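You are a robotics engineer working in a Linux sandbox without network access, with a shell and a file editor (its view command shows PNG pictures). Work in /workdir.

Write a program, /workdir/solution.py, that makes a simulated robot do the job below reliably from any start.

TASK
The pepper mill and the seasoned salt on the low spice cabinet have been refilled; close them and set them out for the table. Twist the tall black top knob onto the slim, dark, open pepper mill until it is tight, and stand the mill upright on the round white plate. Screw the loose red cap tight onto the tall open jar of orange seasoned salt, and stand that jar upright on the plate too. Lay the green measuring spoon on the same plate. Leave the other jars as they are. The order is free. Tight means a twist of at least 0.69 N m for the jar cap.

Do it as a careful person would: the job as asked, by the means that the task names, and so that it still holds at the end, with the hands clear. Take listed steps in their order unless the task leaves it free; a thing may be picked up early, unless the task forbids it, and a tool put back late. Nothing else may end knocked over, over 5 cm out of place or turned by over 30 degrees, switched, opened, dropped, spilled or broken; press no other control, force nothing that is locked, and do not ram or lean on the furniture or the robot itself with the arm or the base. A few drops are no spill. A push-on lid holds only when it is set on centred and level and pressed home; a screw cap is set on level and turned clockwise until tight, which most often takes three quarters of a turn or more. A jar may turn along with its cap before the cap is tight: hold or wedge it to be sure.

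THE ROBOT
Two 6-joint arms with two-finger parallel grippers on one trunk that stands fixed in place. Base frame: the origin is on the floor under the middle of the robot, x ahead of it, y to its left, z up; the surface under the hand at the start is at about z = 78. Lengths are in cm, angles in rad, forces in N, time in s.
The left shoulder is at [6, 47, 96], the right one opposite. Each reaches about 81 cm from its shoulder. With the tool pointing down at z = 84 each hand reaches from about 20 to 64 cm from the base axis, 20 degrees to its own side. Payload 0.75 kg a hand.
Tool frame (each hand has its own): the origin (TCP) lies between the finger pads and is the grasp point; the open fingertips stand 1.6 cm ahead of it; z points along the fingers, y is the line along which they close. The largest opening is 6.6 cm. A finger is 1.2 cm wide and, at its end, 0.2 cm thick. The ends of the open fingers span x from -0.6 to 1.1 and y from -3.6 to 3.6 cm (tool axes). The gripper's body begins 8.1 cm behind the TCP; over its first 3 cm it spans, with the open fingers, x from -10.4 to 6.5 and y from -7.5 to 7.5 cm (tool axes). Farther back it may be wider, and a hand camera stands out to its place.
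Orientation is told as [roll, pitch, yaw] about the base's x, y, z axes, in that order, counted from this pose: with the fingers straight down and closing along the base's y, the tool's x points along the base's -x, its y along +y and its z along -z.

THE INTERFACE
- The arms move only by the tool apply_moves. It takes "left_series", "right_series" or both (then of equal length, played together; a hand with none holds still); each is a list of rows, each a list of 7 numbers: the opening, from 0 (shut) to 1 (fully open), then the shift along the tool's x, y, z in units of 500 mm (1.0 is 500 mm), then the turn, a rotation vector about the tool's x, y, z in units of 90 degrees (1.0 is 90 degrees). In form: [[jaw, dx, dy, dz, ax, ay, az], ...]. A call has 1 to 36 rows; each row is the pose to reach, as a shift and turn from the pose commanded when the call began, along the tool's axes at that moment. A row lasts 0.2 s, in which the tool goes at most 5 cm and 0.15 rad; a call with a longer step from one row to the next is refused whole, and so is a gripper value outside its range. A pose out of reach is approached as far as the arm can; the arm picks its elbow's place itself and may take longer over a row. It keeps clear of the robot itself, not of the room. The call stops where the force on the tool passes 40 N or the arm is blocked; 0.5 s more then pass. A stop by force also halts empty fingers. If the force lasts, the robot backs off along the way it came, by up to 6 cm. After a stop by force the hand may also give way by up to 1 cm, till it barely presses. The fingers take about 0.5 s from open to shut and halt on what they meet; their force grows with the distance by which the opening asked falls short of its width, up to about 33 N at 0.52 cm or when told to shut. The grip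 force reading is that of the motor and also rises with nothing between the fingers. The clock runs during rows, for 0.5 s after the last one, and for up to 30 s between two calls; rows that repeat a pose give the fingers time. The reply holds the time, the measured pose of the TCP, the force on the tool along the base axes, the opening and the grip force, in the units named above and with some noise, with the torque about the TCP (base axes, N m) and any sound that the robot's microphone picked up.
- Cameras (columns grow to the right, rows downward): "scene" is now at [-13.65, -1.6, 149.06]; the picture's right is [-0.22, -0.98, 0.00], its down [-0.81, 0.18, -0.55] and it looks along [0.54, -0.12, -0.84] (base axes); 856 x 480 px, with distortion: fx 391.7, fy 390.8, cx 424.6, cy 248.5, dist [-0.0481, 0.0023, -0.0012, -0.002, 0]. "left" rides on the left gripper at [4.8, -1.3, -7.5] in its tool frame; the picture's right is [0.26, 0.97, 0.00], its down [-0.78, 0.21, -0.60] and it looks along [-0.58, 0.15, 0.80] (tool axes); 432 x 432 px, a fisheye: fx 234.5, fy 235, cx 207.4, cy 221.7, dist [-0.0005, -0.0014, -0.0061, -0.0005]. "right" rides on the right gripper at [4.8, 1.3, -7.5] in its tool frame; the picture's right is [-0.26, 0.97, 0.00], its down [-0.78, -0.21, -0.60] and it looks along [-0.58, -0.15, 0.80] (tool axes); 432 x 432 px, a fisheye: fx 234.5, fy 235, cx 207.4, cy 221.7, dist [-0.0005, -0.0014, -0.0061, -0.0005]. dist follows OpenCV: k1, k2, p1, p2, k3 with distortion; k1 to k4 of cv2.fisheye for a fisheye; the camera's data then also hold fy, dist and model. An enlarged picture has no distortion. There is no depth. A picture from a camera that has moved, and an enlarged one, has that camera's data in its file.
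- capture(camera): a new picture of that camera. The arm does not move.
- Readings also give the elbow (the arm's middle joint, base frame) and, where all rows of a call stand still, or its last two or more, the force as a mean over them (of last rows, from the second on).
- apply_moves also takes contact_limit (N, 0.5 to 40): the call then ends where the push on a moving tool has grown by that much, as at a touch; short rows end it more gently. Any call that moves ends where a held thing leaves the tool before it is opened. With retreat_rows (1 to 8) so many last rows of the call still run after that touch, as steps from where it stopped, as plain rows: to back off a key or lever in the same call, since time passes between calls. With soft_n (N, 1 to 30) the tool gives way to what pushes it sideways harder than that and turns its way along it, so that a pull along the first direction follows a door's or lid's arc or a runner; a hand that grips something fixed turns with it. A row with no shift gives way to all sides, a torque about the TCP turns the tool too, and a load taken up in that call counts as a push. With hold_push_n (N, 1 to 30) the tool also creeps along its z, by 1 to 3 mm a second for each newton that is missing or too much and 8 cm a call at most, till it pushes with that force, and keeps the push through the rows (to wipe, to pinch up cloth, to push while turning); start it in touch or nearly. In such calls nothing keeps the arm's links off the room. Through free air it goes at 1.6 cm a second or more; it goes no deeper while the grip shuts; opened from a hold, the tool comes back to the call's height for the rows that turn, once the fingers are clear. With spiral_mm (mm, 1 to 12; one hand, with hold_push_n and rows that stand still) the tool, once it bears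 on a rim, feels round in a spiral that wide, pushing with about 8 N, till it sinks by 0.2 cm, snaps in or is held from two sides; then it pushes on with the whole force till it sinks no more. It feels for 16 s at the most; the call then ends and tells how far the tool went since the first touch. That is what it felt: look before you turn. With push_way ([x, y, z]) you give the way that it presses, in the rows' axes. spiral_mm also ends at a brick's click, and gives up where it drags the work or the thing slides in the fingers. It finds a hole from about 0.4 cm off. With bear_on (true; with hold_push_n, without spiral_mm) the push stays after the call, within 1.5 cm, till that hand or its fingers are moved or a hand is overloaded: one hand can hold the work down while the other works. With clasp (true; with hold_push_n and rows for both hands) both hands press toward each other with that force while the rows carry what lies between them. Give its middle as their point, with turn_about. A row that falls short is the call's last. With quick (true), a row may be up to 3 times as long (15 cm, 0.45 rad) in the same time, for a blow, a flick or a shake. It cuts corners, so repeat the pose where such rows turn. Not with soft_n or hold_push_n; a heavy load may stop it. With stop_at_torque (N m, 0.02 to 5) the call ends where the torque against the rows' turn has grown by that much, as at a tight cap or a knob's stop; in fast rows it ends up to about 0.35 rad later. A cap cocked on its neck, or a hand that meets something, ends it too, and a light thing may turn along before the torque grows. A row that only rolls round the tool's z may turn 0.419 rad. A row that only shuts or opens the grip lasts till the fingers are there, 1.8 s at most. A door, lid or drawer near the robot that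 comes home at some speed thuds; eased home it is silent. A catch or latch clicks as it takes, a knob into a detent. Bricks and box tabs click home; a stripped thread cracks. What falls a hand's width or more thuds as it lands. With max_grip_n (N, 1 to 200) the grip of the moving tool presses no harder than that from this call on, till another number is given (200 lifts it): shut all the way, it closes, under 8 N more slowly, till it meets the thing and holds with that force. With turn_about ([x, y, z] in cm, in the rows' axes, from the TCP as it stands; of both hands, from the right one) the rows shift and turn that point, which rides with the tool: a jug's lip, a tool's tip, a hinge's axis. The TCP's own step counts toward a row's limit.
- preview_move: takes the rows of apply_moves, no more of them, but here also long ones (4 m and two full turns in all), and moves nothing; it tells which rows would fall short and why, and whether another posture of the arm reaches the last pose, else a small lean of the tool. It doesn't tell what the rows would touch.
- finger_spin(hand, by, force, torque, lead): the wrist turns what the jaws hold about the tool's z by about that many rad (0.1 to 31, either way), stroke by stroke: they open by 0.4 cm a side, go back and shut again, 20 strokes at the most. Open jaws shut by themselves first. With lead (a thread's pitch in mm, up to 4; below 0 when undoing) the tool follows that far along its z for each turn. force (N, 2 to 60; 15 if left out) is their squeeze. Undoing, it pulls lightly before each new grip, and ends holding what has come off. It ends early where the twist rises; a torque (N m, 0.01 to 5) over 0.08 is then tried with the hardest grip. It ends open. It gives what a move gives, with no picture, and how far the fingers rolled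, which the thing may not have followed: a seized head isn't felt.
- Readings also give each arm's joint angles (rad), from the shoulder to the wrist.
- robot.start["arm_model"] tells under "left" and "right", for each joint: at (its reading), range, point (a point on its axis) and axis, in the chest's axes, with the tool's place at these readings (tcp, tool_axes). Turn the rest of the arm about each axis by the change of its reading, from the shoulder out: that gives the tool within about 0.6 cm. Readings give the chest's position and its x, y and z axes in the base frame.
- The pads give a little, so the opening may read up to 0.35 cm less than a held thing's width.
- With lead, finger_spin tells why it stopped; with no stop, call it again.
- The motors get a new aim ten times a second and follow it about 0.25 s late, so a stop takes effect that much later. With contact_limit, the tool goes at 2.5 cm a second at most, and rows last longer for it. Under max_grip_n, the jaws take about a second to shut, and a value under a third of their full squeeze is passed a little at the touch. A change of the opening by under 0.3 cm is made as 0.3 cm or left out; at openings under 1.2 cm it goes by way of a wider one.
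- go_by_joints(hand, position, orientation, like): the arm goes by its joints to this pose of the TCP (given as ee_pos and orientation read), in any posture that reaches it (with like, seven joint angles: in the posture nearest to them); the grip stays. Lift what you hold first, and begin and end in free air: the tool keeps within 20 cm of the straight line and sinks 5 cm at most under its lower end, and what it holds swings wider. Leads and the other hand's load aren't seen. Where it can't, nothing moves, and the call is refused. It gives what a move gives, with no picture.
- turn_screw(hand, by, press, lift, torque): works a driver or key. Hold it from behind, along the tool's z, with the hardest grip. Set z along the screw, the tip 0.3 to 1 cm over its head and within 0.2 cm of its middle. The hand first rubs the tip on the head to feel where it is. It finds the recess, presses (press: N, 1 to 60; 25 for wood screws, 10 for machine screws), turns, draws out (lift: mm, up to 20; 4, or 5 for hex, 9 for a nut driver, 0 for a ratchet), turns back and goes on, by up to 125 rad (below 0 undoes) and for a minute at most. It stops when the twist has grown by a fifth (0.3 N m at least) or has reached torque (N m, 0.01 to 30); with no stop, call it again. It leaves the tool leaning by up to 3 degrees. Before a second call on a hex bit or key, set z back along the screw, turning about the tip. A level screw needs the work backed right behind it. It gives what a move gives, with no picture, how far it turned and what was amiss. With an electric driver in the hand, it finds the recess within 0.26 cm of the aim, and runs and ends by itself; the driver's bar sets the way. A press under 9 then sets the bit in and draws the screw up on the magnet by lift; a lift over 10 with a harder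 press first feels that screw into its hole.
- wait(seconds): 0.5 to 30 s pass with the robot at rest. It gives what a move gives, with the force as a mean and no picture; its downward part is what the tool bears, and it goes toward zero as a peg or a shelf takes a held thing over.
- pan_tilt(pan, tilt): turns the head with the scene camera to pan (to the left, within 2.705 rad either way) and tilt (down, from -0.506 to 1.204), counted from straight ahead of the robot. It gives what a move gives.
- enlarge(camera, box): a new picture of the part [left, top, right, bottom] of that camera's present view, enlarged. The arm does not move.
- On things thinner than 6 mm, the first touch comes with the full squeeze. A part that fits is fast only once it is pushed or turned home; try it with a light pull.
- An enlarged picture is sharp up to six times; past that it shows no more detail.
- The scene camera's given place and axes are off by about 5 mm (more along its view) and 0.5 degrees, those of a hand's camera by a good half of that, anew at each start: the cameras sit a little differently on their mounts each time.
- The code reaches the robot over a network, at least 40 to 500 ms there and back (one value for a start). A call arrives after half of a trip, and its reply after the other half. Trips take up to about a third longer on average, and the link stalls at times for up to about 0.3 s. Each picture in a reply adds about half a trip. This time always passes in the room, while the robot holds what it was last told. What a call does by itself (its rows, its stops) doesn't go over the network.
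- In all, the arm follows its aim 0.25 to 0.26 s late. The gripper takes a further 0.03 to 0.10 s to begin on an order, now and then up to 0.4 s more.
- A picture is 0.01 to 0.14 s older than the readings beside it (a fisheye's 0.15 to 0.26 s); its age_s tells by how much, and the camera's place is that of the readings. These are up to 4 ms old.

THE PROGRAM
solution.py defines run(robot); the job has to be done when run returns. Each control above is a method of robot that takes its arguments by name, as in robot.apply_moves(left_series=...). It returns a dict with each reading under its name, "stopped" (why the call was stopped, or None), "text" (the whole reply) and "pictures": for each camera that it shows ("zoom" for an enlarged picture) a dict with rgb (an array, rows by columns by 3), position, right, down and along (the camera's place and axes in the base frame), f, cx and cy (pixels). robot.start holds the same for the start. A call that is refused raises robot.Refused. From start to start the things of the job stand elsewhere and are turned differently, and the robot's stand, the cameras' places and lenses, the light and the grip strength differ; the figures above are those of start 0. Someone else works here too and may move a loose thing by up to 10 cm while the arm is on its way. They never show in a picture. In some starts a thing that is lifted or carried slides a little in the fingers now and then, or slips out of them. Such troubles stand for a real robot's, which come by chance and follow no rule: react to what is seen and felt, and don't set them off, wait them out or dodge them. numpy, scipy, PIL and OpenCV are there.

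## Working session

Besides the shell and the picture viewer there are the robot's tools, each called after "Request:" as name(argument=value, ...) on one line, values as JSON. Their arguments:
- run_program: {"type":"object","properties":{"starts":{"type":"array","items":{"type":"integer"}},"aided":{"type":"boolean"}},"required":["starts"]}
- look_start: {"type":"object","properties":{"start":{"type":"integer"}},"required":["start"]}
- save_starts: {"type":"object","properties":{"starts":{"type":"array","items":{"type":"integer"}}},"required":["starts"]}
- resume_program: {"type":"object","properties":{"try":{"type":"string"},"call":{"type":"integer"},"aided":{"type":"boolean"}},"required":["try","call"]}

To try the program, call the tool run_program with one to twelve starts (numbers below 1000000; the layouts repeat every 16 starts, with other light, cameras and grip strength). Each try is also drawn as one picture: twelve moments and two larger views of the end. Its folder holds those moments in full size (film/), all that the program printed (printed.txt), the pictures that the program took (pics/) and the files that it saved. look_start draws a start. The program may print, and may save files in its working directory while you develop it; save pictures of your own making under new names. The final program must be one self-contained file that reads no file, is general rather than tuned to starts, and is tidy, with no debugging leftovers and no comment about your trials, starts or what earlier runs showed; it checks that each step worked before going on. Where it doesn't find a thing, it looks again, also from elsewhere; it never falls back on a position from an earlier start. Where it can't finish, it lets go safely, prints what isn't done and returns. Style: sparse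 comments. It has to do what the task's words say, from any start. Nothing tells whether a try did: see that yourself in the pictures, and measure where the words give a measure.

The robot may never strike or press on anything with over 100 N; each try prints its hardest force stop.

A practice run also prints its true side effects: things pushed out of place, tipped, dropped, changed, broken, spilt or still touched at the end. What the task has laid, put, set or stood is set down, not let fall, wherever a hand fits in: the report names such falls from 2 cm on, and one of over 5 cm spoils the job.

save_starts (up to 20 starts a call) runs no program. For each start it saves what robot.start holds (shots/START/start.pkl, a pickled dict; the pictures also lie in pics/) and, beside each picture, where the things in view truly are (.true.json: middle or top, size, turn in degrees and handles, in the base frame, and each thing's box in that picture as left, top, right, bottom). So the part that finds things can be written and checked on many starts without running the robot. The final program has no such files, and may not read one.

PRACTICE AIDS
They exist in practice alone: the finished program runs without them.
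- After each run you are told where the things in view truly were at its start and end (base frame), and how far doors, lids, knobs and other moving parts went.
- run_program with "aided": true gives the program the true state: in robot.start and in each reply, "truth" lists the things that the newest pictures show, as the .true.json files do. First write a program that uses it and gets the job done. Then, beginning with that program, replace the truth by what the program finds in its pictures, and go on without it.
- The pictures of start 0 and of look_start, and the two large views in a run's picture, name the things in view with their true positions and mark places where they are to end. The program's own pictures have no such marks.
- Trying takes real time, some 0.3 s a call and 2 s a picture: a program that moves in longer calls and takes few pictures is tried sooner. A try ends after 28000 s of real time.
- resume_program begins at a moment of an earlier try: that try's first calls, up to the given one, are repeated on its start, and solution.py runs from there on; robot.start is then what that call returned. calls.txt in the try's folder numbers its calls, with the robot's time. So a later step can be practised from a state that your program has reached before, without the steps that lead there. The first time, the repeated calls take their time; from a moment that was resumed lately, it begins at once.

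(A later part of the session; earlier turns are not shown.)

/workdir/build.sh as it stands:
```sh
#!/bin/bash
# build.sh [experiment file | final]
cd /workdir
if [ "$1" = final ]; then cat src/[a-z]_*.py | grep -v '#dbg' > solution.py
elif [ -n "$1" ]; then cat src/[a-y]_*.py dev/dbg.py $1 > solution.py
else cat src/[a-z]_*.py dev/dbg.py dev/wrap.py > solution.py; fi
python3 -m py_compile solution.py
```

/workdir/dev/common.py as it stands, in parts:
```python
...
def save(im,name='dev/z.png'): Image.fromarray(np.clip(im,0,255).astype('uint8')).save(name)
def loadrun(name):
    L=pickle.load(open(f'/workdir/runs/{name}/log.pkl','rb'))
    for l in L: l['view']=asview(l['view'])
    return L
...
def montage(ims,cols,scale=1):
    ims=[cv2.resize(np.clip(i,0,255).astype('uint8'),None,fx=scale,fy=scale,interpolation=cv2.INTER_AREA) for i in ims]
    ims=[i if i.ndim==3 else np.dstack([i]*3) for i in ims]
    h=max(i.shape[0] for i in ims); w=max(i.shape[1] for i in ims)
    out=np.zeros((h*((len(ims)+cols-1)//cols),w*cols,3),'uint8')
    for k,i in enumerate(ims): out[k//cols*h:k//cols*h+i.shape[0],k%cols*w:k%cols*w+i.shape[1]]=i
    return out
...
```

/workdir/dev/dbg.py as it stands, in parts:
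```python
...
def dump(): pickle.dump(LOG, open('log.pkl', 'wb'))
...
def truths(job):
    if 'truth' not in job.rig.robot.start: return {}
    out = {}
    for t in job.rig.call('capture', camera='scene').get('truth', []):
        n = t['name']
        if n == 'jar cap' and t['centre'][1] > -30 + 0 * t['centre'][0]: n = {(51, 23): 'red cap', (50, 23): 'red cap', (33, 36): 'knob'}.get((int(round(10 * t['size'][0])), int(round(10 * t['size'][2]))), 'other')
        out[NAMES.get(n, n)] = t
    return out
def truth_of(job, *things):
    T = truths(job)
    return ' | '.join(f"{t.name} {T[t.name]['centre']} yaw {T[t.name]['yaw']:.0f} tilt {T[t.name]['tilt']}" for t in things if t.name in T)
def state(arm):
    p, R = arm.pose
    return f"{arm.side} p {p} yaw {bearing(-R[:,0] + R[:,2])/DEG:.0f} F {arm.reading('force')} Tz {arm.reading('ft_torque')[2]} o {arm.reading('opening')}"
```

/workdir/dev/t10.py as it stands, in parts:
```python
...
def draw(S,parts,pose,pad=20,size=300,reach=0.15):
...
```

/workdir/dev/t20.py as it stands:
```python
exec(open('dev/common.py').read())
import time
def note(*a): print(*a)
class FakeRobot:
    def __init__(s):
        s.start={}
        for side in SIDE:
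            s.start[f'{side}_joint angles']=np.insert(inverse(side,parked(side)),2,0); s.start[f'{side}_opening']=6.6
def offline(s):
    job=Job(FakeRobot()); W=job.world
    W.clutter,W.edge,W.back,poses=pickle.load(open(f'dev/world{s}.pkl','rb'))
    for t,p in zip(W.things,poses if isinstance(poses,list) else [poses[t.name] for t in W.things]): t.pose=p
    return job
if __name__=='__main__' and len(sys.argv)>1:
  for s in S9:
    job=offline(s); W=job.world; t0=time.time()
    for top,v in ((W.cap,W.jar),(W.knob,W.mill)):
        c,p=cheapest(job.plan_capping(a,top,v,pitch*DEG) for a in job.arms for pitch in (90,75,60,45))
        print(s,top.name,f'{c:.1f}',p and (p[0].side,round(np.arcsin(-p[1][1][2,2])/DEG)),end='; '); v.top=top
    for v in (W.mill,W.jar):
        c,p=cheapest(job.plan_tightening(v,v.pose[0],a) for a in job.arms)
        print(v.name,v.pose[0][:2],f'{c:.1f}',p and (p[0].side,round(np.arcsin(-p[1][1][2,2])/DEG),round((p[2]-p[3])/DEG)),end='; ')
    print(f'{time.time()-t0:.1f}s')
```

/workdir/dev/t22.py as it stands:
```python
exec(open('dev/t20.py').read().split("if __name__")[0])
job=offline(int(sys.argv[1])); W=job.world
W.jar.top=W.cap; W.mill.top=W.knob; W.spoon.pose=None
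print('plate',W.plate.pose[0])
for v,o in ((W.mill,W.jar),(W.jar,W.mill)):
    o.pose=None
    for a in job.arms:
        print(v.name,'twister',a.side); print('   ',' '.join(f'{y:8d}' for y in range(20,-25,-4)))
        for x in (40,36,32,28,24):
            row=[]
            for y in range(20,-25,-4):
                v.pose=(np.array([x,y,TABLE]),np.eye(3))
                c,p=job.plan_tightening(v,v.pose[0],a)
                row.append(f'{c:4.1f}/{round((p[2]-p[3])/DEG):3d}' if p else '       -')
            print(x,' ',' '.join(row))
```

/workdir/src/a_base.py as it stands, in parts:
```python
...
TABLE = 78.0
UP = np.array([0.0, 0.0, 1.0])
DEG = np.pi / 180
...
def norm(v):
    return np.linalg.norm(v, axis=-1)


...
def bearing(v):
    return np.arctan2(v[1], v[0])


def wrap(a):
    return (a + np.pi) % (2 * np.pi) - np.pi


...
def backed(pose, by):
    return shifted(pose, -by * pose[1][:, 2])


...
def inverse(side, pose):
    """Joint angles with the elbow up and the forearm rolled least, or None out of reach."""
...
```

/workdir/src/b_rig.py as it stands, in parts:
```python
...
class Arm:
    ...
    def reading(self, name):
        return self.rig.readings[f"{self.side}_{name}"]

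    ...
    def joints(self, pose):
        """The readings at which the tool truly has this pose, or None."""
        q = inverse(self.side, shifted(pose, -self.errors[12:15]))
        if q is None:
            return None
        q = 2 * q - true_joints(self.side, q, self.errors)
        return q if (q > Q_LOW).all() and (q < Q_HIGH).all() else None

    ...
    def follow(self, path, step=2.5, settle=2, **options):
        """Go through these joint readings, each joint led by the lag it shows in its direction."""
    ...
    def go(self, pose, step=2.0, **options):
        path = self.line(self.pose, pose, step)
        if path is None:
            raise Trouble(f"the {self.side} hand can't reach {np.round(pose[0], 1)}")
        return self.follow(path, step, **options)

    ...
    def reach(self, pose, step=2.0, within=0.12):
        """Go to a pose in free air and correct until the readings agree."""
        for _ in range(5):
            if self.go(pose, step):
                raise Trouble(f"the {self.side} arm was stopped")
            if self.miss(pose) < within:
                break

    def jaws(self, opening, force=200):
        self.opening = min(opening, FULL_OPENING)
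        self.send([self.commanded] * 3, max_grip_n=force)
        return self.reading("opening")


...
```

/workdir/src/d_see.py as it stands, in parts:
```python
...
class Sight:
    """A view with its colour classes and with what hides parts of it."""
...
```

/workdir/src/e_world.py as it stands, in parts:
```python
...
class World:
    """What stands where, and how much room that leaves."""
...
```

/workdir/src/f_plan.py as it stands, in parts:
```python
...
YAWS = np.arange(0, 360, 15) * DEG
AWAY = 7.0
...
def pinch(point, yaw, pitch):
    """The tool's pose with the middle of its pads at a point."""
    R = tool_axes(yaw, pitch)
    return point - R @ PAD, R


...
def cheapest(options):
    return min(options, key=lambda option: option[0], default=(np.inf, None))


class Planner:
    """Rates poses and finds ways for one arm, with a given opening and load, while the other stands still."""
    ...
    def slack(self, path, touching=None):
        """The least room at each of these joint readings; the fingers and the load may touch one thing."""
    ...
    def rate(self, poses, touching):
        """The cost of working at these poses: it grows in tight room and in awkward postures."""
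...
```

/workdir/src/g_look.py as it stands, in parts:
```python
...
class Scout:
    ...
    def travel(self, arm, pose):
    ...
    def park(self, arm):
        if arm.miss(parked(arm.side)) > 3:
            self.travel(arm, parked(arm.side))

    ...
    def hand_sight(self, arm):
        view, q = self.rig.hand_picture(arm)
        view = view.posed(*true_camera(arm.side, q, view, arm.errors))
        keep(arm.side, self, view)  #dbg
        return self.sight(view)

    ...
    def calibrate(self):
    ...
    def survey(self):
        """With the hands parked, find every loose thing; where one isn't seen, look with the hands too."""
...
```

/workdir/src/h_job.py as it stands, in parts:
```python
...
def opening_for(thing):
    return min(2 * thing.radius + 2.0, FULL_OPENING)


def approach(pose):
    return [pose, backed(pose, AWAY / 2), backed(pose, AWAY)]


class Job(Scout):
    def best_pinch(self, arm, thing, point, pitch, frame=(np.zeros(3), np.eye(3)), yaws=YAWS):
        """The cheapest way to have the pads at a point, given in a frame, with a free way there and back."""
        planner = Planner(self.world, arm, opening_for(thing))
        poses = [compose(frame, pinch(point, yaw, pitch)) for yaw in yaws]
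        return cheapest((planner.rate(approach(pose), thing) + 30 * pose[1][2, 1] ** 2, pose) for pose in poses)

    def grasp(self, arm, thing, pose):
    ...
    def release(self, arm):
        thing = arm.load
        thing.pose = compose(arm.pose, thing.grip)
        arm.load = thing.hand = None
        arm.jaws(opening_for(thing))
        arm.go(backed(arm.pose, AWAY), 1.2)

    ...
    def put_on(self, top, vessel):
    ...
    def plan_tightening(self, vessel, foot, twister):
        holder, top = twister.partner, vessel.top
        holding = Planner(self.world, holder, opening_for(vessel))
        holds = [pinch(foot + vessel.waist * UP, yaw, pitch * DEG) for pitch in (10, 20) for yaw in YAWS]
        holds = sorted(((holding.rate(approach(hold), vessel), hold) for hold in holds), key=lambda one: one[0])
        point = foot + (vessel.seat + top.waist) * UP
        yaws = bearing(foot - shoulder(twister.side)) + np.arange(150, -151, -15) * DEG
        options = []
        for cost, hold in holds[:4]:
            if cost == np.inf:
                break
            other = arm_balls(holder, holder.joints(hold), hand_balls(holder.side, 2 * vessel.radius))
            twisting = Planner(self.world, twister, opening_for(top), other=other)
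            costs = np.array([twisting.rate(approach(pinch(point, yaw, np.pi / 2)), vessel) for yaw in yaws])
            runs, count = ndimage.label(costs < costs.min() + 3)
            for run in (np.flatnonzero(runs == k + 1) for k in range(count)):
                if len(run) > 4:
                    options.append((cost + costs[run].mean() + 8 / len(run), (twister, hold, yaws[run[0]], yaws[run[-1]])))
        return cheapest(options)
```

```bash
cd /workdir && cat > dev/t23.py <<'E'
exec(open('dev/t20.py').read().split("if __name__")[0])
job=offline(0); W=job.world
W.jar.top=W.cap; W.mill.top=W.knob; W.spoon.pose=None; W.jar.pose=None
v=W.mill; v.pose=(np.array([32,-8,TABLE]),np.eye(3)); h=job.arms[0]
P=Planner(W,h,opening_for(v))
for pitch in (10,20):
  for yaw in np.arange(-120,1,15):
    pose=pinch(v.pose[0]+v.waist*UP,yaw*DEG,pitch*DEG); qs=[h.joints(p) for p in approach(pose)]
    if any(q is None for q in qs): print(pitch,yaw,'unreach',inverse('left',pose)); continue
    print(pitch,yaw,qs[0],P.slack(qs,v),P.rate(approach(pose),v))
E
python3 dev/t23.py
```

```text
10 -120 unreach [ 0.8   1.01  1.23 -1.54 -1.25  0.91]
10 -105 [ 0.85  0.89  1.52 -1.24 -1.05  0.7 ] [0.69 1.3  1.91] 2.982722682896417
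10 -90 [ 0.93  0.81  1.71 -0.83 -0.93  0.45] [0.69 1.3  1.91] 2.3087443068059175
10 -75 [ 1.04  0.77  1.82 -0.35 -0.86  0.19] [0.69 1.3  1.91] 1.8271685983824038
10 -60 [ 1.17  0.76  1.83  0.16 -0.85 -0.08] [0.69 0.51 0.53] 2.261945613787678
10 -45 [ 1.29  0.79  1.76  0.66 -0.9  -0.36] [-0.23 -0.23 -1.21] inf
10 -30 [ 1.39  0.85  1.6   1.1  -1.   -0.61] [-0.84 -0.6  -2.3 ] inf
10 -15 unreach [ 1.44  0.96  1.35  1.44 -1.17 -0.84]
10 0 unreach [ 1.47  1.12  0.99 -1.47  1.39  2.1 ]
20 -120 [ 0.82  0.94  1.24  1.44  1.14 -2.1 ] [2.44 1.09 2.29] 2.482158159229562
20 -105 [ 0.86  0.82  1.51 -1.42 -0.9   0.87] [2.44 3.64 4.84] 1.6222834213988835
20 -90 [ 0.94  0.74  1.7  -1.   -0.72  0.63] [2.44 3.64 4.84] 0.8320498641826118
20 -75 [ 1.05  0.69  1.8  -0.44 -0.6   0.28] [2.44 3.64 4.33] 0.17673133483291936
20 -60 [ 1.17  0.68  1.82  0.21 -0.59 -0.13] [2.44 2.56 2.23] 0.04477081288845382
20 -45 [ 1.28  0.71  1.74  0.81 -0.66 -0.51] [ 1.92  1.02 -0.48] inf
20 -30 [ 1.37  0.78  1.59  1.28 -0.82 -0.79] [ 1.83 -0.84 -0.76] inf
20 -15 unreach [ 1.43  0.89  1.35 -1.53  1.04  2.16]
20 0 [ 1.45  1.05  1.01 -1.31  1.31  2.01] [ 1.25 -1.87 -0.76] inf
```

```bash
cd /workdir && python3 - <<'E'
s=open('src/h_job.py').read()
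s=s.replace('''        holds = [pinch(foot + vessel.waist * UP, yaw, pitch * DEG) for pitch in (10, 20) for yaw in YAWS]
        holds = sorted(((holding.rate(approach(hold), vessel), hold) for hold in holds), key=lambda one: one[0])
''','''        holds = [self.best_pinch(holder, vessel, foot + vessel.waist * UP, pitch * DEG) for pitch in (10, 20)]
''').replace("        holding = Planner(self.world, holder, opening_for(vessel))\n","").replace("holds[:4]:\n            if cost == np.inf:\n                break","holds:\n            if cost == np.inf:\n                continue")
open('src/h_job.py','w').write(s)
E
python3 dev/t22.py 0 | head -15
cat > dev/e8.py <<'E'
def run(robot):
    try: main(robot)
    finally: dump()
def tighten(job, vessel):
    top = vessel.top
    cost, (twister, hold, first, last) = cheapest(job.plan_tightening(vessel, vessel.pose[0], a) for a in job.arms)
    holder = twister.partner
    note('tighten', twister.side, cost, first / DEG, last / DEG)
    job.grasp(holder, vessel, hold)
    point = vessel.pose[0] + (vessel.seat + top.waist) * UP
    twister.jaws(opening_for(top))
    job.travel(twister, backed(pinch(point, first, np.pi / 2), AWAY))
    job.hand_sight(twister)
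    slips = 0
    for stroke in range(3):
        twister.reach(backed(pinch(point, first, np.pi / 2), 2), 1.5, 0.2) if not stroke else 0
        twister.reach(pinch(point, first, np.pi / 2), 1.0)
        note('stroke', twister.jaws(0), twister.reading('grasp_force'), state(twister))
        yaw = first
        while yaw - 20 * DEG >= last - 1e-6:
            yaw -= 20 * DEG
            stopped = twister.go(pinch(point, yaw, np.pi / 2))
            r = job.rig.readings; T = truths(job); a, b = T.get(top.name, {}), T.get(vessel.name, {})
            note(f'{yaw/DEG:.0f} lag {wrap(bearing(-twister.pose[1][:,0]) - yaw)/DEG:.1f}', twister.pose[0] - point, 'Tz', twister.reading('ft_torque')[2], holder.reading('ft_torque')[2], 'hold', holder.pose[0] - hold[0], 'top', a.get('yaw'), a.get('centre'), 'ves', b.get('yaw'), b.get('tilt'), stopped or '', [l for l in r['text'].split('\n') if 'sound' in l or 'hear' in l])
            slips += abs(twister.reading('ft_torque')[2]) > 0.5
            if slips > 4: break
        twister.jaws(opening_for(top))
        if slips > 4: break
        twister.follow([twister.joints(pinch(point, y, np.pi / 2)) for y in np.linspace(yaw, first, 12)])
    twister.go(backed(twister.pose, AWAY), 1.2); job.park(twister)
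    job.release(holder); job.park(holder)
    note(truth_of(job, top, vessel))
def main(robot):
    job = Job(robot); W = job.world
    job.calibrate(); job.survey()
    for top, vessel in ((W.cap, W.jar), (W.knob, W.mill)):
        job.put_on(top, vessel); job.survey()
    tighten(job, W.mill); job.survey(); tighten(job, W.jar); job.survey()
    note('\n'*30+'.'*1500)
E
./build.sh dev/e8.py
```

```text
plate [51.07  0.51 78.  ]
pepper mill twister left
          20       16       12        8        4        0       -4       -8      -12      -16      -20      -24
40    4.3/300  3.7/300  3.8/300  4.7/300  7.3/ 75        -        -        -        -        -        -        -
36    3.8/300  3.8/300  3.8/300  3.8/300  5.1/300        -        -        -        -        -        -        -
32    3.9/300  3.9/300  3.9/300  4.0/300  4.1/300  6.7/300        -        -        -        -        -        -
28    4.4/300  4.3/300  4.4/300  4.4/300  5.4/300        -        -        -        -        -        -        -
24    6.3/300  5.6/300  5.6/300  5.6/300  6.3/300        -        -        -        -        -        -        -
pepper mill twister right
          20       16       12        8        4        0       -4       -8      -12      -16      -20      -24
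40          -        -        -        -        -        -  7.3/ 75  4.9/300  4.2/210        -        -        -
36          -        -        -        -        -        -  5.1/300  3.8/300  4.2/210  4.5/195  5.0/ 75        -
32          -        -        -        -        -  6.5/300  4.1/300  4.0/300  3.9/300  3.9/300  4.1/270        -
28          -        -        -        -        -  5.6/300  4.5/300  4.4/300  4.4/300  4.3/300  4.6/255        -
24          -        -        -        -  7.9/300  5.4/300  5.7/300  5.6/300  5.6/300  5.6/300  6.6/255        -
```

Request:
run_program(starts=[12,3], aided=true)

```text
start 12: the program crashed; ended at 545 s after 293 calls; force stops 1, the hardest at 42 N; side effects: peppercorns tipped; seasoned salt is still touched; seasoned salt/cap is still touched; picture: runs/012_start12/film.png
truly, at the start (base frame, cm): peppercorns jar middle [28.7, -10.8, 84.2], turned 31.0 degrees; dinner plate middle [51.0, -5.0, 79.2], turned -90.0 degrees; seasoned salt jar middle [36.1, 14.1, 86.4], turned -64.0 degrees; teaspoon measure middle [25.2, -21.9, 78.3], turned 22.0 degrees; jar cap middle [45.0, -27.0, 93.5], turned -72.0 degrees; spray cap middle [27.0, -39.0, 97.0], turned -75.0 degrees; jar cap middle [28.0, 12.0, 79.1], turned -90.0 degrees; jar cap middle [43.0, -41.8, 97.0], turned -72.0 degrees; jar cap middle [53.0, -30.4, 94.5], turned -72.0 degrees; jar cap middle [27.0, -3.0, 79.8], turned -90.0 degrees; meat tenderizer jar middle [45.0, -27.0, 86.1], turned -72.0 degrees; jar cap middle [63.7, -18.8, 110.3], turned -57.0 degrees; ranch mix box middle [62.1, -23.4, 103.3], turned -90.0 degrees; cooking spray can middle [27.0, -39.0, 88.0], turned -75.0 degrees; garlic powder jar middle [63.7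, -18.8, 105.6], turned -57.0 degrees; chili powder jar middle [63.6, -16.5, 120.8], turned -70.0 degrees
truly, at the end (base frame, cm): peppercorns jar middle [31.1, -11.3, 79.8], turned 26.0 degrees; dinner plate middle [51.0, -5.0, 79.2], turned -90.0 degrees; seasoned salt jar middle [36.8, 14.9, 86.5], turned -76.0 degrees; teaspoon measure middle [25.2, -22.5, 78.3], turned 6.0 degrees; jar cap middle [37.2, 15.0, 94.4], turned -7.0 degrees; celery salt jar middle [63.7, 0.0, 106.0], turned -45.0 degrees; jar cap middle [29.8, -18.9, 79.8], turned 21.0 degrees; jar cap middle [63.7, 0.0, 111.1], turned -45.0 degrees; bay leaves jar middle [63.7, -5.6, 106.0], turned -48.0 degrees; allspice jar middle [69.4, 6.2, 105.9], turned -82.0 degrees; jar cap middle [63.7, -5.6, 111.0], turned -48.0 degrees; jar cap middle [69.4, 6.2, 110.9], turned -82.0 degrees; onion salt jar middle [63.7, 5.1, 120.5], turned -52.0 degrees; garlic pepper jar middle [63.4, -0.4, 121.4], turned -58.0 degrees; vanilla jar middle [63.2, -4.9, 120.4], turned -61.0 degrees; jar cap middle [63.7, 5.1, 124.8], turned -52.0 degrees
truly, parts that move: wide spice cabinet drawer slides from 0 (shut) to 300 (open) mm: 0 at the start, 0 to 0 on the way, 0 at the end
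None ves None None  []
48 lag -0.1 [0.02 0.2  0.69] Tz 0.03 -0.05 hold [ 0.25 -1.17  1.02] top None None ves None None  []
28 lag 0.7 [ 0.45 -0.07  0.61] Tz -0.05 -0.06 hold [ 0.25 -1.17  1.02] top None None ves None None  []
8 lag 0.5 [0.1  0.16 0.61] Tz 0.09 -0.03 hold [ 0.25 -1.17  1.02] top None None ves None None  []
-12 lag -0.3 [ 0.05 -0.06  0.66] Tz 0.02 -0.06 hold [ 0.25 -1.17  1.02] top None None ves None None  []
-32 lag 0.8 [ 0.45 -0.29  0.72] Tz 0.02 -0.04 hold [ 0.25 -1.17  1.02] top None None ves None None  []
-52 lag -0.6 [ 0.04 -0.22  0.69] Tz 0.01 -0.01 hold [ 0.25 -1.17  1.02] top None None ves None None  []
-72 lag -0.2 [ 0.02 -0.25  0.69] Tz -0.01 -0.05 hold [ 0.25 -1.17  1.02] top None None ves None None  []
-92 lag -0.0 [ 0.07 -0.13  0.78] Tz -0.02 -0.04 hold [ 0.25 -1.17  1.02] top None None ves None None  []
pepper mill [31.1, -11.3, 79.8] yaw 26 tilt 90
  refit plate [50.92 -4.29 78.  ] moved [ 0. -0. -0.] 0.92 56
  refit salt jar [35.74 14.59 78.  ] moved [0.07 0.02 0.  ] 0.72 60
  refit pepper mill [ 29.45 -11.98  78.47] moved [ 0.38 -0.67  0.  ] 0.12 60
  search pepper mill [48.46 20.52 78.  ] [0. 0. 1.] 0.14 0.18 60
  refit spoon [ 25.43 -22.08  78.  ] moved [-0.01 -0.63  0.  ] 0.84 39
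  refit pepper mill [ 29.2  -10.93  78.47] moved [ 0.13  0.38 -0.  ] 0.09 116
  search pepper mill [ 39.98 -38.09  78.  ] [0. 0. 1.] 0.12 0.11 60
  search pepper mill [ 34.52 -17.21  79.84] [-0.48  0.88  0.01] 0.56 0.54 120
tighten left 0.8688782992701879 102.54596009941413 -197.45403990058585
  refit salt jar [35.73 14.72 78.  ] moved [-0.01  0.13  0.  ] 0.54 60
grasp salt jar miss [-0.07 -0.02 -0.26]
  width 5.41 salt jar [36.6, 15.0, 86.5] yaw -75 tilt 0
Traceback (most recent call last):
  File "solution.py", line 1303, in run
    try: main(robot)
         ~~~~^^^^^^^
  File "solution.py", line 1339, in main
    tighten(job, W.mill); job.survey(); tighten(job, W.jar); job.survey()
                                        ~~~~~~~^^^^^^^^^^^^
  File "solution.py", line 1318, in tighten
    twister.reach(pinch(point, first, np.pi / 2), 1.0)
    ~~~~~~~~~~~~~^^^^^^^^^^^^^^^^^^^^^^^^^^^^^^^^^^^^^
  File "solution.py", line 410, in reach
    raise Trouble(f"the {self.side} arm was stopped")
<run_path>.Trouble: the left arm was stopped

start 3: the program crashed; ended at 451 s after 257 calls; force stops 0; side effects: none; picture: runs/012_start3/film.png
truly, at the start (base frame, cm): peppercorns jar middle [30.9, -11.2, 84.2], turned 136.0 degrees; dinner plate middle [51.0, -5.0, 79.2], turned -90.0 degrees; seasoned salt jar middle [39.5, 16.6, 86.4], turned 4.0 degrees; teaspoon measure middle [30.2, -29.3, 78.4], turned 177.0 degrees; jar cap middle [28.0, 12.0, 79.1], turned -90.0 degrees; jar cap middle [45.0, -27.0, 93.5], turned -72.0 degrees; jar cap middle [27.0, -3.0, 79.8], turned -90.0 degrees; spray cap middle [27.0, -39.0, 97.0], turned -75.0 degrees; celery salt jar middle [63.7, 0.0, 106.0], turned -45.0 degrees; jar cap middle [63.7, 0.0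, 111.1], turned -45.0 degrees; meat tenderizer jar middle [45.0, -27.0, 86.1], turned -72.0 degrees; onion salt jar middle [63.7, 5.1, 120.5], turned -52.0 degrees; jar cap middle [53.0, -30.4, 94.5], turned -72.0 degrees; bay leaves jar middle [63.7, -5.6, 106.0], turned -48.0 degrees; jar cap middle [63.7, -5.6, 111.0], turned -48.0 degrees; garlic pepper jar middle [63.4, -0.4, 121.4], turned -58.0 degrees
truly, at the end (base frame, cm): peppercorns jar middle [30.9, -10.0, 84.2], turned 81.0 degrees; dinner plate middle [51.0, -5.0, 79.2], turned -90.0 degrees; seasoned salt jar middle [39.4, 16.9, 86.4], turned 4.0 degrees; teaspoon measure middle [30.2, -29.3, 78.4], turned 177.0 degrees; jar cap middle [39.4, 16.9, 94.3], turned -129.0 degrees; jar cap middle [30.9, -10.0, 88.9], turned -26.0 degrees; celery salt jar middle [63.7, 0.0, 106.0], turned -45.0 degrees; jar cap middle [63.7, 0.0, 111.1], turned -45.0 degrees; bay leaves jar middle [63.7, -5.6, 106.0], turned -48.0 degrees; jar cap middle [63.7, -5.6, 111.0], turned -48.0 degrees; allspice jar middle [69.4, 6.2, 105.9], turned -82.0 degrees; onion salt jar middle [63.7, 5.1, 120.5], turned -52.0 degrees; jar cap middle [45.0, -27.0, 93.5], turned -72.0 degrees; garlic pepper jar middle [63.4, -0.4, 121.4], turned -58.0 degrees; jar cap middle [69.4, 6.2, 110.9], turned -82.0 degrees; vanilla jar middle [63.2, -4.9, 120.4], turned -61.0 degrees
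 0.65 -0.5 hold [ 0.53 -0.5   1.3 ] top -9.0 [31.1, -11.0, 90.4] ves 99.0 3  []
166 lag 1.3 [-0.96  0.47  0.7 ] Tz 0.61 -0.56 hold [ 0.15 -0.64  1.28] top -11.0 [30.8, -11.2, 90.4] ves 96.0 3  []
146 lag 0.8 [-0.71  0.94  0.81] Tz 0.55 -0.66 hold [ 0.22 -0.64  1.32] top -31.0 [30.9, -11.0, 90.4] ves 76.0 5  []
knob [30.9, -10.0, 88.9] yaw -26 tilt 0 | pepper mill [30.9, -10.0, 84.2] yaw 81 tilt 0
  refit plate [50.33 -5.33 78.  ] moved [-0.01 -0.   -0.  ] 0.90 53
  refit salt jar [39.09 16.72 78.  ] moved [ 0.01 -0.    0.  ] 0.54 60
  refit pepper mill [ 29.99 -12.73  79.45] moved [-0.73 -0.65 -0.  ] 0.08 60
  search pepper mill [ 30.17 -10.15  78.  ] [-0.  0.  1.] 0.62 0.68 60
  refit spoon [ 29.57 -29.52  78.  ] moved [-0.01  0.    0.  ] 0.79 48
tighten left 1.3769418747478324 107.53500460283121 -192.4649953971688
  refit salt jar [38.95 17.46 78.  ] moved [-0.14  0.75 -0.  ] 0.45 60
Traceback (most recent call last):
  File "solution.py", line 1303, in run
    try: main(robot)
         ~~~~^^^^^^^
  File "solution.py", line 1339, in main
    tighten(job, W.mill); job.survey(); tighten(job, W.jar); job.survey()
                                        ~~~~~~~^^^^^^^^^^^^
  File "solution.py", line 1310, in tighten
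    job.grasp(holder, vessel, hold)
    ~~~~~~~~~^^^^^^^^^^^^^^^^^^^^^^
  File "solution.py", line 1186, in grasp
    arm.reach(backed(pose, 3), 1.5, 0.2)
    ~~~~~~~~~^^^^^^^^^^^^^^^^^^^^^^^^^^^
  File "solution.py", line 409, in reach
    if self.go(pose, step):
       ~~~~~~~^^^^^^^^^^^^
  File "solution.py", line 400, in go
    return self.follow(path, step, **options)
           ~~~~~~~~~~~^^^^^^^^^^^^^^^^^^^^^^^
  File "solution.py", line 387, in follow
    stopped = self.send(part + part[-1:] * (settle if i + 32 >= len(aims) else 0), **options)
  File "solution.py", line 366, in send
    reply = self.rig.call("apply_moves", **{f"{self.side}_series": np.round(rows, 6).tolist()}, **options)
  File "solution.py", line 432, in call
    reply = getattr(self.robot, name)(**arguments)
Refused: row 1 steps farther than a row can; nothing moved
```

```bash
cd /workdir && sed -n '8,200p' runs/012_start3/printed.txt | cut -c1-200 | head -75
```

```text
capping left 0.2 pitch 90.0 [ 0.75  0.37  1.44 -0.04  1.33 -0.52]
  refit red cap [27.53 11.7  78.  ] moved [ 0.05 -0.12 -0.  ] 0.78 22
grasp red cap miss [ 0.04 -0.05  0.07]
  width 4.92 red cap [28.0, 12.0, 79.2] yaw -90 tilt 0
  grip red cap [0.14 0.04 2.06] change [-0.08  0.04 -0.01] turn [-0.06 -3.95  0.  ] 0.82 28
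  refit salt jar [39.04 16.29 78.  ] moved [ 0.05 -0.03 -0.  ] 0.72 24
   over [0.04 0.08 0.15] red cap [39.6, 16.6, 96.2] yaw -128 tilt 4 | salt jar [39.5, 16.6, 86.4] yaw 4 tilt 0
    -0.8 [ 0.08  0.04 -0.48] [10.6, -9.7, 4.0] red cap [39.6, 16.5, 95.6] yaw -128 tilt 4 | salt jar [39.5, 16.6, 86.4] yaw 4 tilt 0
    -1.4 [ 0.06  0.06 -1.36] [2.6, -2.3, 5.5] red cap [39.6, 16.6, 94.7] yaw -128 tilt 4 | salt jar [39.5, 16.6, 86.4] yaw 4 tilt 0
    -2.0 [ 0.13 -0.13 -1.67] [10.8, -8.6, 15.5] red cap [39.6, 16.4, 94.4] yaw -128 tilt 2 | salt jar [39.5, 16.6, 86.5] yaw 4 tilt 2
  refit plate [50.33 -5.33 78.  ] moved [-0.  0. -0.] 0.92 56
  refit salt jar [39.08 16.72 78.  ] moved [0.05 0.43 0.  ] 0.60 60
  refit pepper mill [ 30.23 -11.36  78.  ] moved [-0.  0. -0.] 0.71 36
  refit knob [26.38 -3.15 78.  ] moved [-0. -0.  0.] 0.85 36
  refit spoon [ 29.58 -29.52  78.  ] moved [ 0.01 -0.    0.  ] 0.79 48
capping right 0.1 pitch 90.0 [ 0.97  0.34  1.64  0.01  1.12 -0.13]
  refit knob [26.43 -3.06 78.  ] moved [ 0.05  0.09 -0.  ] 0.82 33
grasp knob miss [-0.14 -0.28 -0.34]
  width 3.14 knob [26.9, -3.0, 79.8] yaw -90 tilt 0
  grip knob [-0.2  -0.02  2.53] change [-0.04 -0.   -0.12] turn [-0.02 -8.55  0.  ] 0.60 30
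  refit pepper mill [ 30.26 -11.28  78.  ] moved [0.03 0.08 0.  ] 0.72 24
   over [0.07 0.15 0.31] knob [31.0, -10.9, 92.0] yaw -120 tilt 9 | pepper mill [30.9, -11.2, 84.2] yaw 136 tilt 0
    -0.8 [0.17 0.25 0.21] [5.8, 8.5, 18.6] knob [31.2, -10.8, 92.0] yaw -120 tilt 10 | pepper mill [30.9, -11.2, 84.2] yaw 136 tilt 0
  refit plate [50.33 -5.33 78.  ] moved [ 0.01  0.   -0.  ] 0.87 56
  refit salt jar [39.08 16.72 78.  ] moved [-0.  0.  0.] 0.55 60
  refit pepper mill [ 30.24 -11.34  78.  ] moved [-0.02 -0.06 -0.  ] 0.57 60
  refit spoon [ 29.58 -29.52  78.  ] moved [ 0.01 -0.    0.  ] 0.79 48
tighten right 3.9683225839102367 205.79514117661623 -94.20485882338379
  refit pepper mill [ 30.46 -11.61  78.  ] moved [ 0.22 -0.28  0.  ] 0.51 60
grasp pepper mill miss [-0.02  0.05 -0.18]
  width 3.55 pepper mill [31.0, -11.2, 84.2] yaw 136 tilt 0
stroke 2.75 33.3 right p [ 30.13 -11.73  89.97] yaw -155 F [1.6, 3.8, -0.9] Tz 0.0 o 2.75
186 lag -0.1 [-0.12 -0.03  1.02] Tz -0.02 0.04 hold [ 0.52 -0.42  0.76] top -139.0 [31.9, -11.4, 93.0] ves 137.0 1  []
166 lag -0.0 [0.07 0.17 0.99] Tz 0.08 -0.09 hold [ 0.64 -0.37  0.76] top -159.0 [32.1, -11.6, 92.9] ves 137.0 1  []
146 lag -0.1 [-0.14  0.23  0.97] Tz -0.03 0.01 hold [ 0.36 -0.42  0.66] top -179.0 [31.7, -11.9, 92.8] ves 137.0 2  []
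126 lag 0.4 [-0.23  0.25  0.79] Tz 0.03 -0.05 hold [ 0.25 -0.52  0.73] top 161.0 [31.5, -12.1, 92.7] ves 137.0 2  []
106 lag -0.1 [-0.03  0.24  0.67] Tz 0.06 -0.07 hold [ 0.25 -0.52  0.73] top 141.0 [31.4, -12.3, 92.6] ves 137.0 4  []
86 lag 0.0 [0.11 0.14 0.67] Tz 0.09 -0.02 hold [ 0.26 -0.54  0.86] top 121.0 [31.1, -12.5, 92.6] ves 137.0 5  []
66 lag -0.3 [ 0.12 -0.07  0.62] Tz 0.03 -0.09 hold [ 0.15 -0.52  0.78] top 100.0 [30.8, -12.6, 92.5] ves 137.0 6  []
46 lag 0.5 [ 0.13 -0.06  0.59] Tz 0.22 -0.14 hold [ 0.1  -0.53  0.77] top 81.0 [30.5, -12.4, 92.5] ves 137.0 5  []
26 lag 0.0 [ 0.2  -0.08  0.53] Tz 0.14 -0.14 hold [ 0.13 -0.53  0.78] top 61.0 [30.4, -12.1, 92.5] ves 137.0 4  []
6 lag -0.4 [ 0.34 -0.03  0.59] Tz 0.02 -0.05 hold [ 0.15 -0.52  0.78] top 40.0 [30.4, -11.7, 92.5] ves 137.0 2  []
-14 lag -0.4 [ 0.29 -0.04  0.67] Tz 0.03 0.04 hold [ 0.21 -0.5   0.78] top 20.0 [30.3, -11.4, 92.6] ves 138.0 2  []
-34 lag -0.3 [-0.02 -0.27  0.66] Tz -0.05 0.08 hold [ 0.04 -0.57  0.78] top 0.0 [30.2, -11.4, 92.6] ves 138.0 2  []
-54 lag 0.3 [ 0.02 -0.14  0.94] Tz 0.0 -0.13 hold [ 0.21 -0.5   0.78] top -19.0 [30.4, -11.0, 92.8] ves 138.0 3  []
-74 lag 0.1 [ 0.02 -0.08  0.91] Tz 0.02 -0.1 hold [ 0.35 -0.44  0.79] top -39.0 [30.7, -10.7, 92.9] ves 139.0 4  []
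-94 lag 0.0 [-0.   -0.02  0.81] Tz 0.07 -0.15 hold [ 0.49 -0.41  0.91] top -60.0 [31.0, -10.6, 92.8] ves 139.0 4  []
stroke 3.19 33.0 right p [ 30.05 -11.69  89.93] yaw -154 F [4.7, 4.3, 4.9] Tz 0.04 o 3.19
186 lag 0.4 [-0.51  0.09  0.53] Tz 0.09 -0.12 hold [ 0.41 -0.53  1.13] top -77.0 [31.2, -11.4, 90.5] ves 139.0 2  []
166 lag 0.4 [-0.49  0.28  0.59] Tz 0.02 -0.1 hold [ 0.43 -0.53  1.18] top -97.0 [31.2, -11.4, 90.6] ves 139.0 2  []
146 lag 0.3 [-0.42  0.43  0.67] Tz 0.03 -0.09 hold [ 0.33 -0.61  1.28] top -117.0 [31.1, -11.4, 90.7] ves 139.0 2  []
126 lag 0.7 [-0.37  0.45  0.7 ] Tz 0.05 -0.08 hold [ 0.27 -0.64  1.32] top -137.0 [31.0, -11.5, 90.7] ves 139.0 2  []
106 lag 0.8 [-0.36  0.52  0.76] Tz 0.13 -0.11 hold [ 0.03 -0.74  1.32] top -157.0 [30.9, -11.6, 90.7] ves 139.0 2  []
86 lag 0.6 [-0.23  0.44  0.75] Tz 0.09 -0.06 hold [ 0.02 -0.75  1.4 ] top -177.0 [30.8, -11.7, 90.7] ves 139.0 1  []
66 lag 0.2 [-0.02  0.27  0.76] Tz 0.08 -0.07 hold [-0.1 -0.8  1.4] top 163.0 [30.8, -11.9, 90.7] ves 140.0 1  []
46 lag -0.7 [0.09 0.02 0.7 ] Tz -0.02 -0.05 hold [-0.11 -0.8   1.4 ] top 142.0 [30.7, -12.0, 90.7] ves 139.0 1  []
26 lag -0.3 [ 0.19 -0.05  0.7 ] Tz 0.02 0.01 hold [-0.11 -0.8   1.4 ] top 123.0 [30.7, -11.9, 90.7] ves 139.0 1  []
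6 lag 0.4 [ 0.43 -0.21  0.62] Tz 0.1 0.04 hold [-0.02 -0.75  1.35] top 103.0 [30.8, -11.8, 90.6] ves 140.0 1  []
-14 lag 0.2 [ 0.4  -0.34  0.56] Tz 0.17 0.12 hold [ 0.1  -0.71  1.35] top 83.0 [30.8, -11.8, 90.5] ves 140.0 1  []
-34 lag -0.2 [ 0.41 -0.39  0.48] Tz 0.15 -0.03 hold [ 0.27 -0.61  1.29] top 63.0 [30.9, -11.6, 90.5] ves 140.0 1  []
-54 lag 1.1 [ 0.43 -0.47  0.51] Tz 0.3 -0.19 hold [ 0.38 -0.56  1.31] top 44.0 [31.0, -11.5, 90.4] ves 140.0 2  []
-74 lag 1.4 [ 0.05 -0.23  0.46] Tz 0.51 -0.27 hold [ 0.24 -0.62  1.31] top 29.0 [30.9, -11.2, 90.4] ves 136.0 4  []
-94 lag 0.6 [-0.28  0.04  0.53] Tz 0.51 -0.37 hold [ 0.21 -0.63  1.31] top 8.0 [30.8, -10.8, 90.5] ves 116.0 4  []
stroke 3.21 33.0 right p [ 29.97 -11.58  90.39] yaw -155 F [7.5, 15.0, 0.2] Tz -0.03 o 3.21
186 lag 0.9 [-0.62  0.44  0.8 ] Tz 0.65 -0.5 hold [ 0.53 -0.5   1.3 ] top -9.0 [31.1, -11.0, 90.4] ves 99.0 3  []
166 lag 1.3 [-0.96  0.47  0.7 ] Tz 0.61 -0.56 hold [ 0.15 -0.64  1.28] top -11.0 [30.8, -11.2, 90.4] ves 96.0 3  []
146 lag 0.8 [-0.71  0.94  0.81] Tz 0.55 -0.66 hold [ 0.22 -0.64  1.32] top -31.0 [30.9, -11.0, 90.4] ves 76.0 5  []
knob [30.9, -10.0, 88.9] yaw -26 tilt 0 | pepper mill [30.9, -10.0, 84.2] yaw 81 tilt 0
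  refit plate [50.33 -5.33 78.  ] moved [-0.01 -0.   -0.  ] 0.90 53
  refit salt jar [39.09 16.72 78.  ] moved [ 0.01 -0.    0.  ] 0.54 60
  refit pepper mill [ 29.99 -12.73  79.45] moved [-0.73 -0.65 -0.  ] 0.08 60
  search pepper mill [ 30.17 -10.15  78.  ] [-0.  0.  1.] 0.62 0.68 60
  refit spoon [ 29.57 -29.52  78.  ] moved [-0.01  0.    0.  ] 0.79 48
tighten left 1.3769418747478324 107.53500460283121 -192.4649953971688
  refit salt jar [38.95 17.46 78.  ] moved [-0.14  0.75 -0.  ] 0.45 60
```

```bash
cd /workdir && sed -n '8,200p' runs/012_start12/printed.txt | cut -c1-180 | head -50 | grep -v 'refit plate\|refit spoon'; tail -4 runs/012_start3/calls.txt | cut -c1-700
```

```text
capping left 1.4 pitch 90.0 [ 0.84  0.33  1.5  -0.    1.29  0.13]
  refit red cap [27.81 12.33 78.  ] moved [ 0.11 -0.1   0.  ] 0.86 30
grasp red cap miss [ 0.02  0.03 -0.05]
  width 4.88 red cap [27.9, 12.1, 79.2] yaw -90 tilt 0
  grip red cap [0.14 0.07 2.05] change [0.05 0.07 0.1 ] turn [-0.01 -3.18  0.  ] 0.85 29
  refit salt jar [35.86 14.59 78.  ] moved [ 0.08 -0.03  0.  ] 0.74 22
   over [ 0.04 -0.03  0.31] red cap [36.2, 14.0, 96.3] yaw 1 tilt 3 | salt jar [36.1, 14.1, 86.4] yaw -64 tilt 0
    -0.8 [ 0.28 -0.06 -0.38] [5.8, -6.0, 14.0] red cap [36.4, 13.9, 95.6] yaw 2 tilt 9 | salt jar [36.1, 14.1, 86.4] yaw -64 tilt 0
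    -1.4 [ 0.14  0.02 -1.49] [10.2, -11.3, 14.5] red cap [36.3, 14.0, 94.5] yaw 2 tilt 10 | salt jar [36.1, 14.1, 86.4] yaw -64 tilt 0
    -2.0 [ 0.1  -0.1  -1.58] [9.1, -9.5, 17.2] red cap [36.2, 14.0, 94.4] yaw 2 tilt 6 | salt jar [36.1, 14.1, 86.4] yaw -64 tilt 0
  refit salt jar [35.84 14.62 78.  ] moved [-0.02  0.03  0.  ] 0.78 60
  refit pepper mill [ 28.69 -10.35  78.  ] moved [0. 0. 0.] 0.73 36
  refit knob [26.9  -2.58 78.  ] moved [0. 0. 0.] 0.85 36
capping right 0.4 pitch 90.0 [ 1.01  0.34  1.64 -0.04  1.19 -0.07]
  refit knob [26.88 -2.52 78.  ] moved [-0.02  0.06 -0.  ] 0.88 36
grasp knob miss [-0.08  0.01 -0.06]
  width 3.2 knob [26.7, -2.9, 79.8] yaw -90 tilt 1
  grip knob [0.11 0.08 2.7 ] change [-0.05  0.07 -0.24] turn [-0.01 -4.08 -0.  ] 0.62 32
  refit pepper mill [ 29.   -10.18  78.  ] moved [ 0.31  0.17 -0.  ] 0.55 24
   over [-0.02  0.02  0.26] knob [29.0, -10.6, 92.3] yaw -105 tilt 4 | pepper mill [28.7, -10.8, 84.2] yaw 31 tilt 0
    -0.8 [-0.01  0.49  0.14] [6.9, 10.8, 21.4] knob [29.0, -10.2, 92.2] yaw -105 tilt 3 | pepper mill [28.7, -10.6, 84.2] yaw 31 tilt 2
  refit salt jar [35.67 14.57 78.  ] moved [-0.17 -0.05  0.  ] 0.69 60
  refit pepper mill [ 28.7  -10.31  78.  ] moved [-0.3  -0.13 -0.  ] 0.55 60
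tighten right 5.909514713527736 208.26123082578437 -91.73876917421563
  refit pepper mill [ 29.24 -11.05  78.  ] moved [ 0.54 -0.75  0.  ] 0.42 60
grasp pepper mill miss [ 0.04 -0.04  0.1 ]
  width 3.4 pepper mill [28.8, -10.8, 84.2] yaw 32 tilt 0
stroke 2.71 32.6 right p [ 28.87 -10.89  90.46] yaw -152 F [-3.5, -2.5, -3.9] Tz 0.02 o 2.71
188 lag 1.8 [-0.53  0.39  1.01] Tz 0.43 -0.48 hold [ 0.65 -1.03  0.97] top -106.0 [29.2, -11.3, 93.0] ves 30.0 5  []
168 lag 0.1 [-0.19  0.41  0.89] Tz -0.01 -0.2 hold [ 0.65 -1.02  0.93] top -128.0 [29.5, -11.5, 92.9] ves 30.0 5  []
148 lag -0.6 [ 0.06 -0.05  0.74] Tz 0.0 0.0 hold [ 0.48 -1.08  0.89] top -148.0 [29.6, -12.1, 92.8] ves 30.0 6  []
128 lag 0.1 [ 0.2  -0.36  0.63] Tz 0.05 0.03 hold [ 0.44 -1.06  0.83] top -168.0 [29.6, -12.4, 92.7] ves 30.0 6  []
108 lag -0.2 [ 0.09 -0.02  0.64] Tz 0.07 -0.13 hold [ 0.64 -0.98  0.83] top 172.0 [29.3, -12.2, 92.7] ves 31.0 2  []
88 lag 0.4 [-0.06  0.15  0.61] Tz 0.09 -0.04 hold [ 0.79 -0.87  0.77] top 153.0 [28.9, -12.0, 92.6] ves 31.0 6  []
68 lag 0.5 [-0.17  0.31  0.61] Tz 0.12 -0.05 hold [ 1.14 -0.8   0.87] top 133.0 [28.6, -11.8, 92.6] ves 31.0 10  []
48 lag 0.5 [-0.41  0.39  0.55] Tz 0.19 -0.14 hold [ 1.71 -0.57  0.88] top 113.0 [28.3, -11.6, 92.6] ves 32.0 11  []
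28 lag 1.0 [-0.56  0.48  0.55] Tz 0.23 -0.23 hold [ 2.04 -0.43  0.86] top 93.0 [28.0, -11.3, 92.6] ves 32.0 11  []
8 lag 1.0 [-0.77  0.65  0.64] Tz 0.21 -0.19 hold [ 2.3  -0.25  0.72] top 73.0 [27.8, -10.9, 92.7] ves 32.0 12  []
-12 lag 1.1 [-0.87  0.7   0.78] Tz 0.21 -0.3 hold [ 2.8  -0.04  0.72] top 53.0 [27.8, -10.7, 92.8] ves 35.0 7  []
-32 lag 0.7 [-0.78  0.44  0.83] Tz 0.18 -0.15 hold [3.2  0.16 0.57] top 33.0 [27.9, -10.8, 92.8] ves 40.0 6  []
-52 lag -0.7 [-0.22 -0.16  0.72] Tz 0.07 0.03 hold [3.45 0.24 0.74] top 11.0 [28.7, -11.2, 92.8] ves 46.0 20  []
-72 lag -0.8 [ 0.04 -0.24  0.64] Tz -0.05 0.2 hold [3.36 0.11 0.95] top -9.0 [29.1, -11.2, 92.6] ves 49.0 29  []
-92 lag -0.3 [ 0.23 -0.32  0.47] Tz -0.03 0.24 hold [3.19 0.02 1.02] top -28.0 [29.5, -11.3, 92.5] ves 50.0 37  []
stroke 2.86 31.9 right p [ 28.83 -10.83  90.52] yaw -152 F [5.8, 10.4, 0.1] Tz -0.03 o 2.86
188 lag 2.8 [-0.65  0.42  1.02] Tz 0.67 -0.62 hold [ 0.41 -1.17  1.24] top None None ves None None  []
168 lag -0.5 [0.2  0.09 1.05] Tz -0.04 -0.17 hold [ 0.28 -1.23  1.25] top None None ves None None  []
253 449.5 s apply_moves
254 450.2 s apply_moves
255 451.3 s wait
256 451.3 s capture
```

View /workdir/runs/012_start3/film.png

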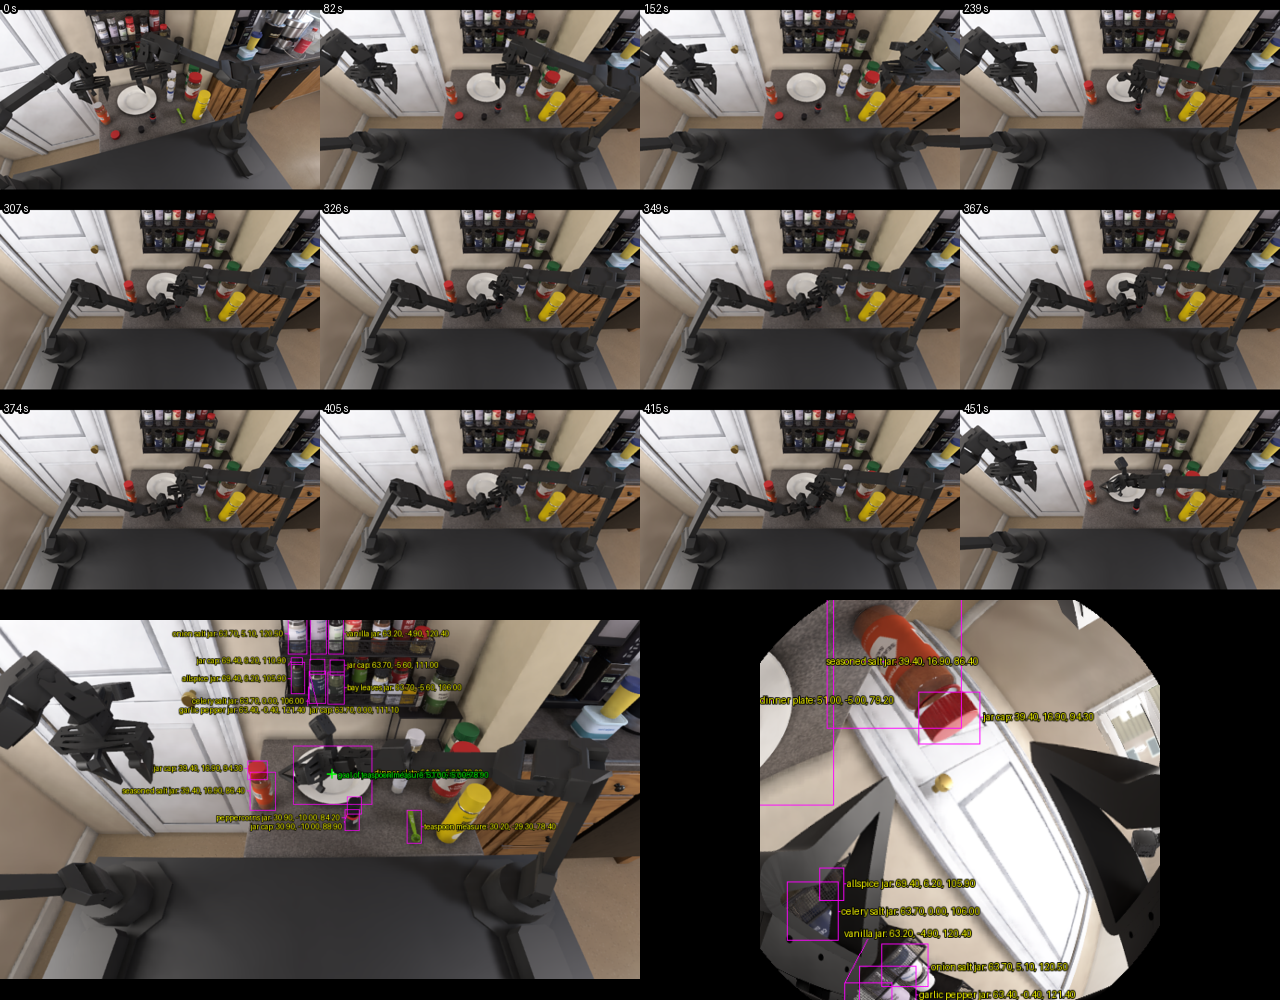

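```bash
cd /workdir && cat > dev/t24.py <<'E'
exec(open('dev/t10.py').read())
W=World(); N={t.name:t for t in W.things}; ims=[]
for run in sys.argv[1:]:
    L=loadrun(run)
    for i,l in enumerate(L):
        if l['tag']=='scene': continue
        tool=l['tools'][l['tag']]
        for top,v in ((W.cap,W.jar),(W.knob,W.mill)):
            p=l['poses'][top.name]
            if p is not None and p[0][2]>90 and norm(p[0]-tool[0])<4:
                S=Sight(l['view'],l['balls']); print(run,i,top.name)
                ims+= [draw(S,top.parts,p,size=380),draw(S,v.parts,l['poses'][v.name],size=380,reach=0.5)]
save(montage([i for i in ims if i is not None],4))
E
python3 dev/t24.py 012_start3 012_start12
```

```text
012_start3 2 red cap
012_start3 5 knob
012_start12 2 red cap
012_start12 5 knob
```

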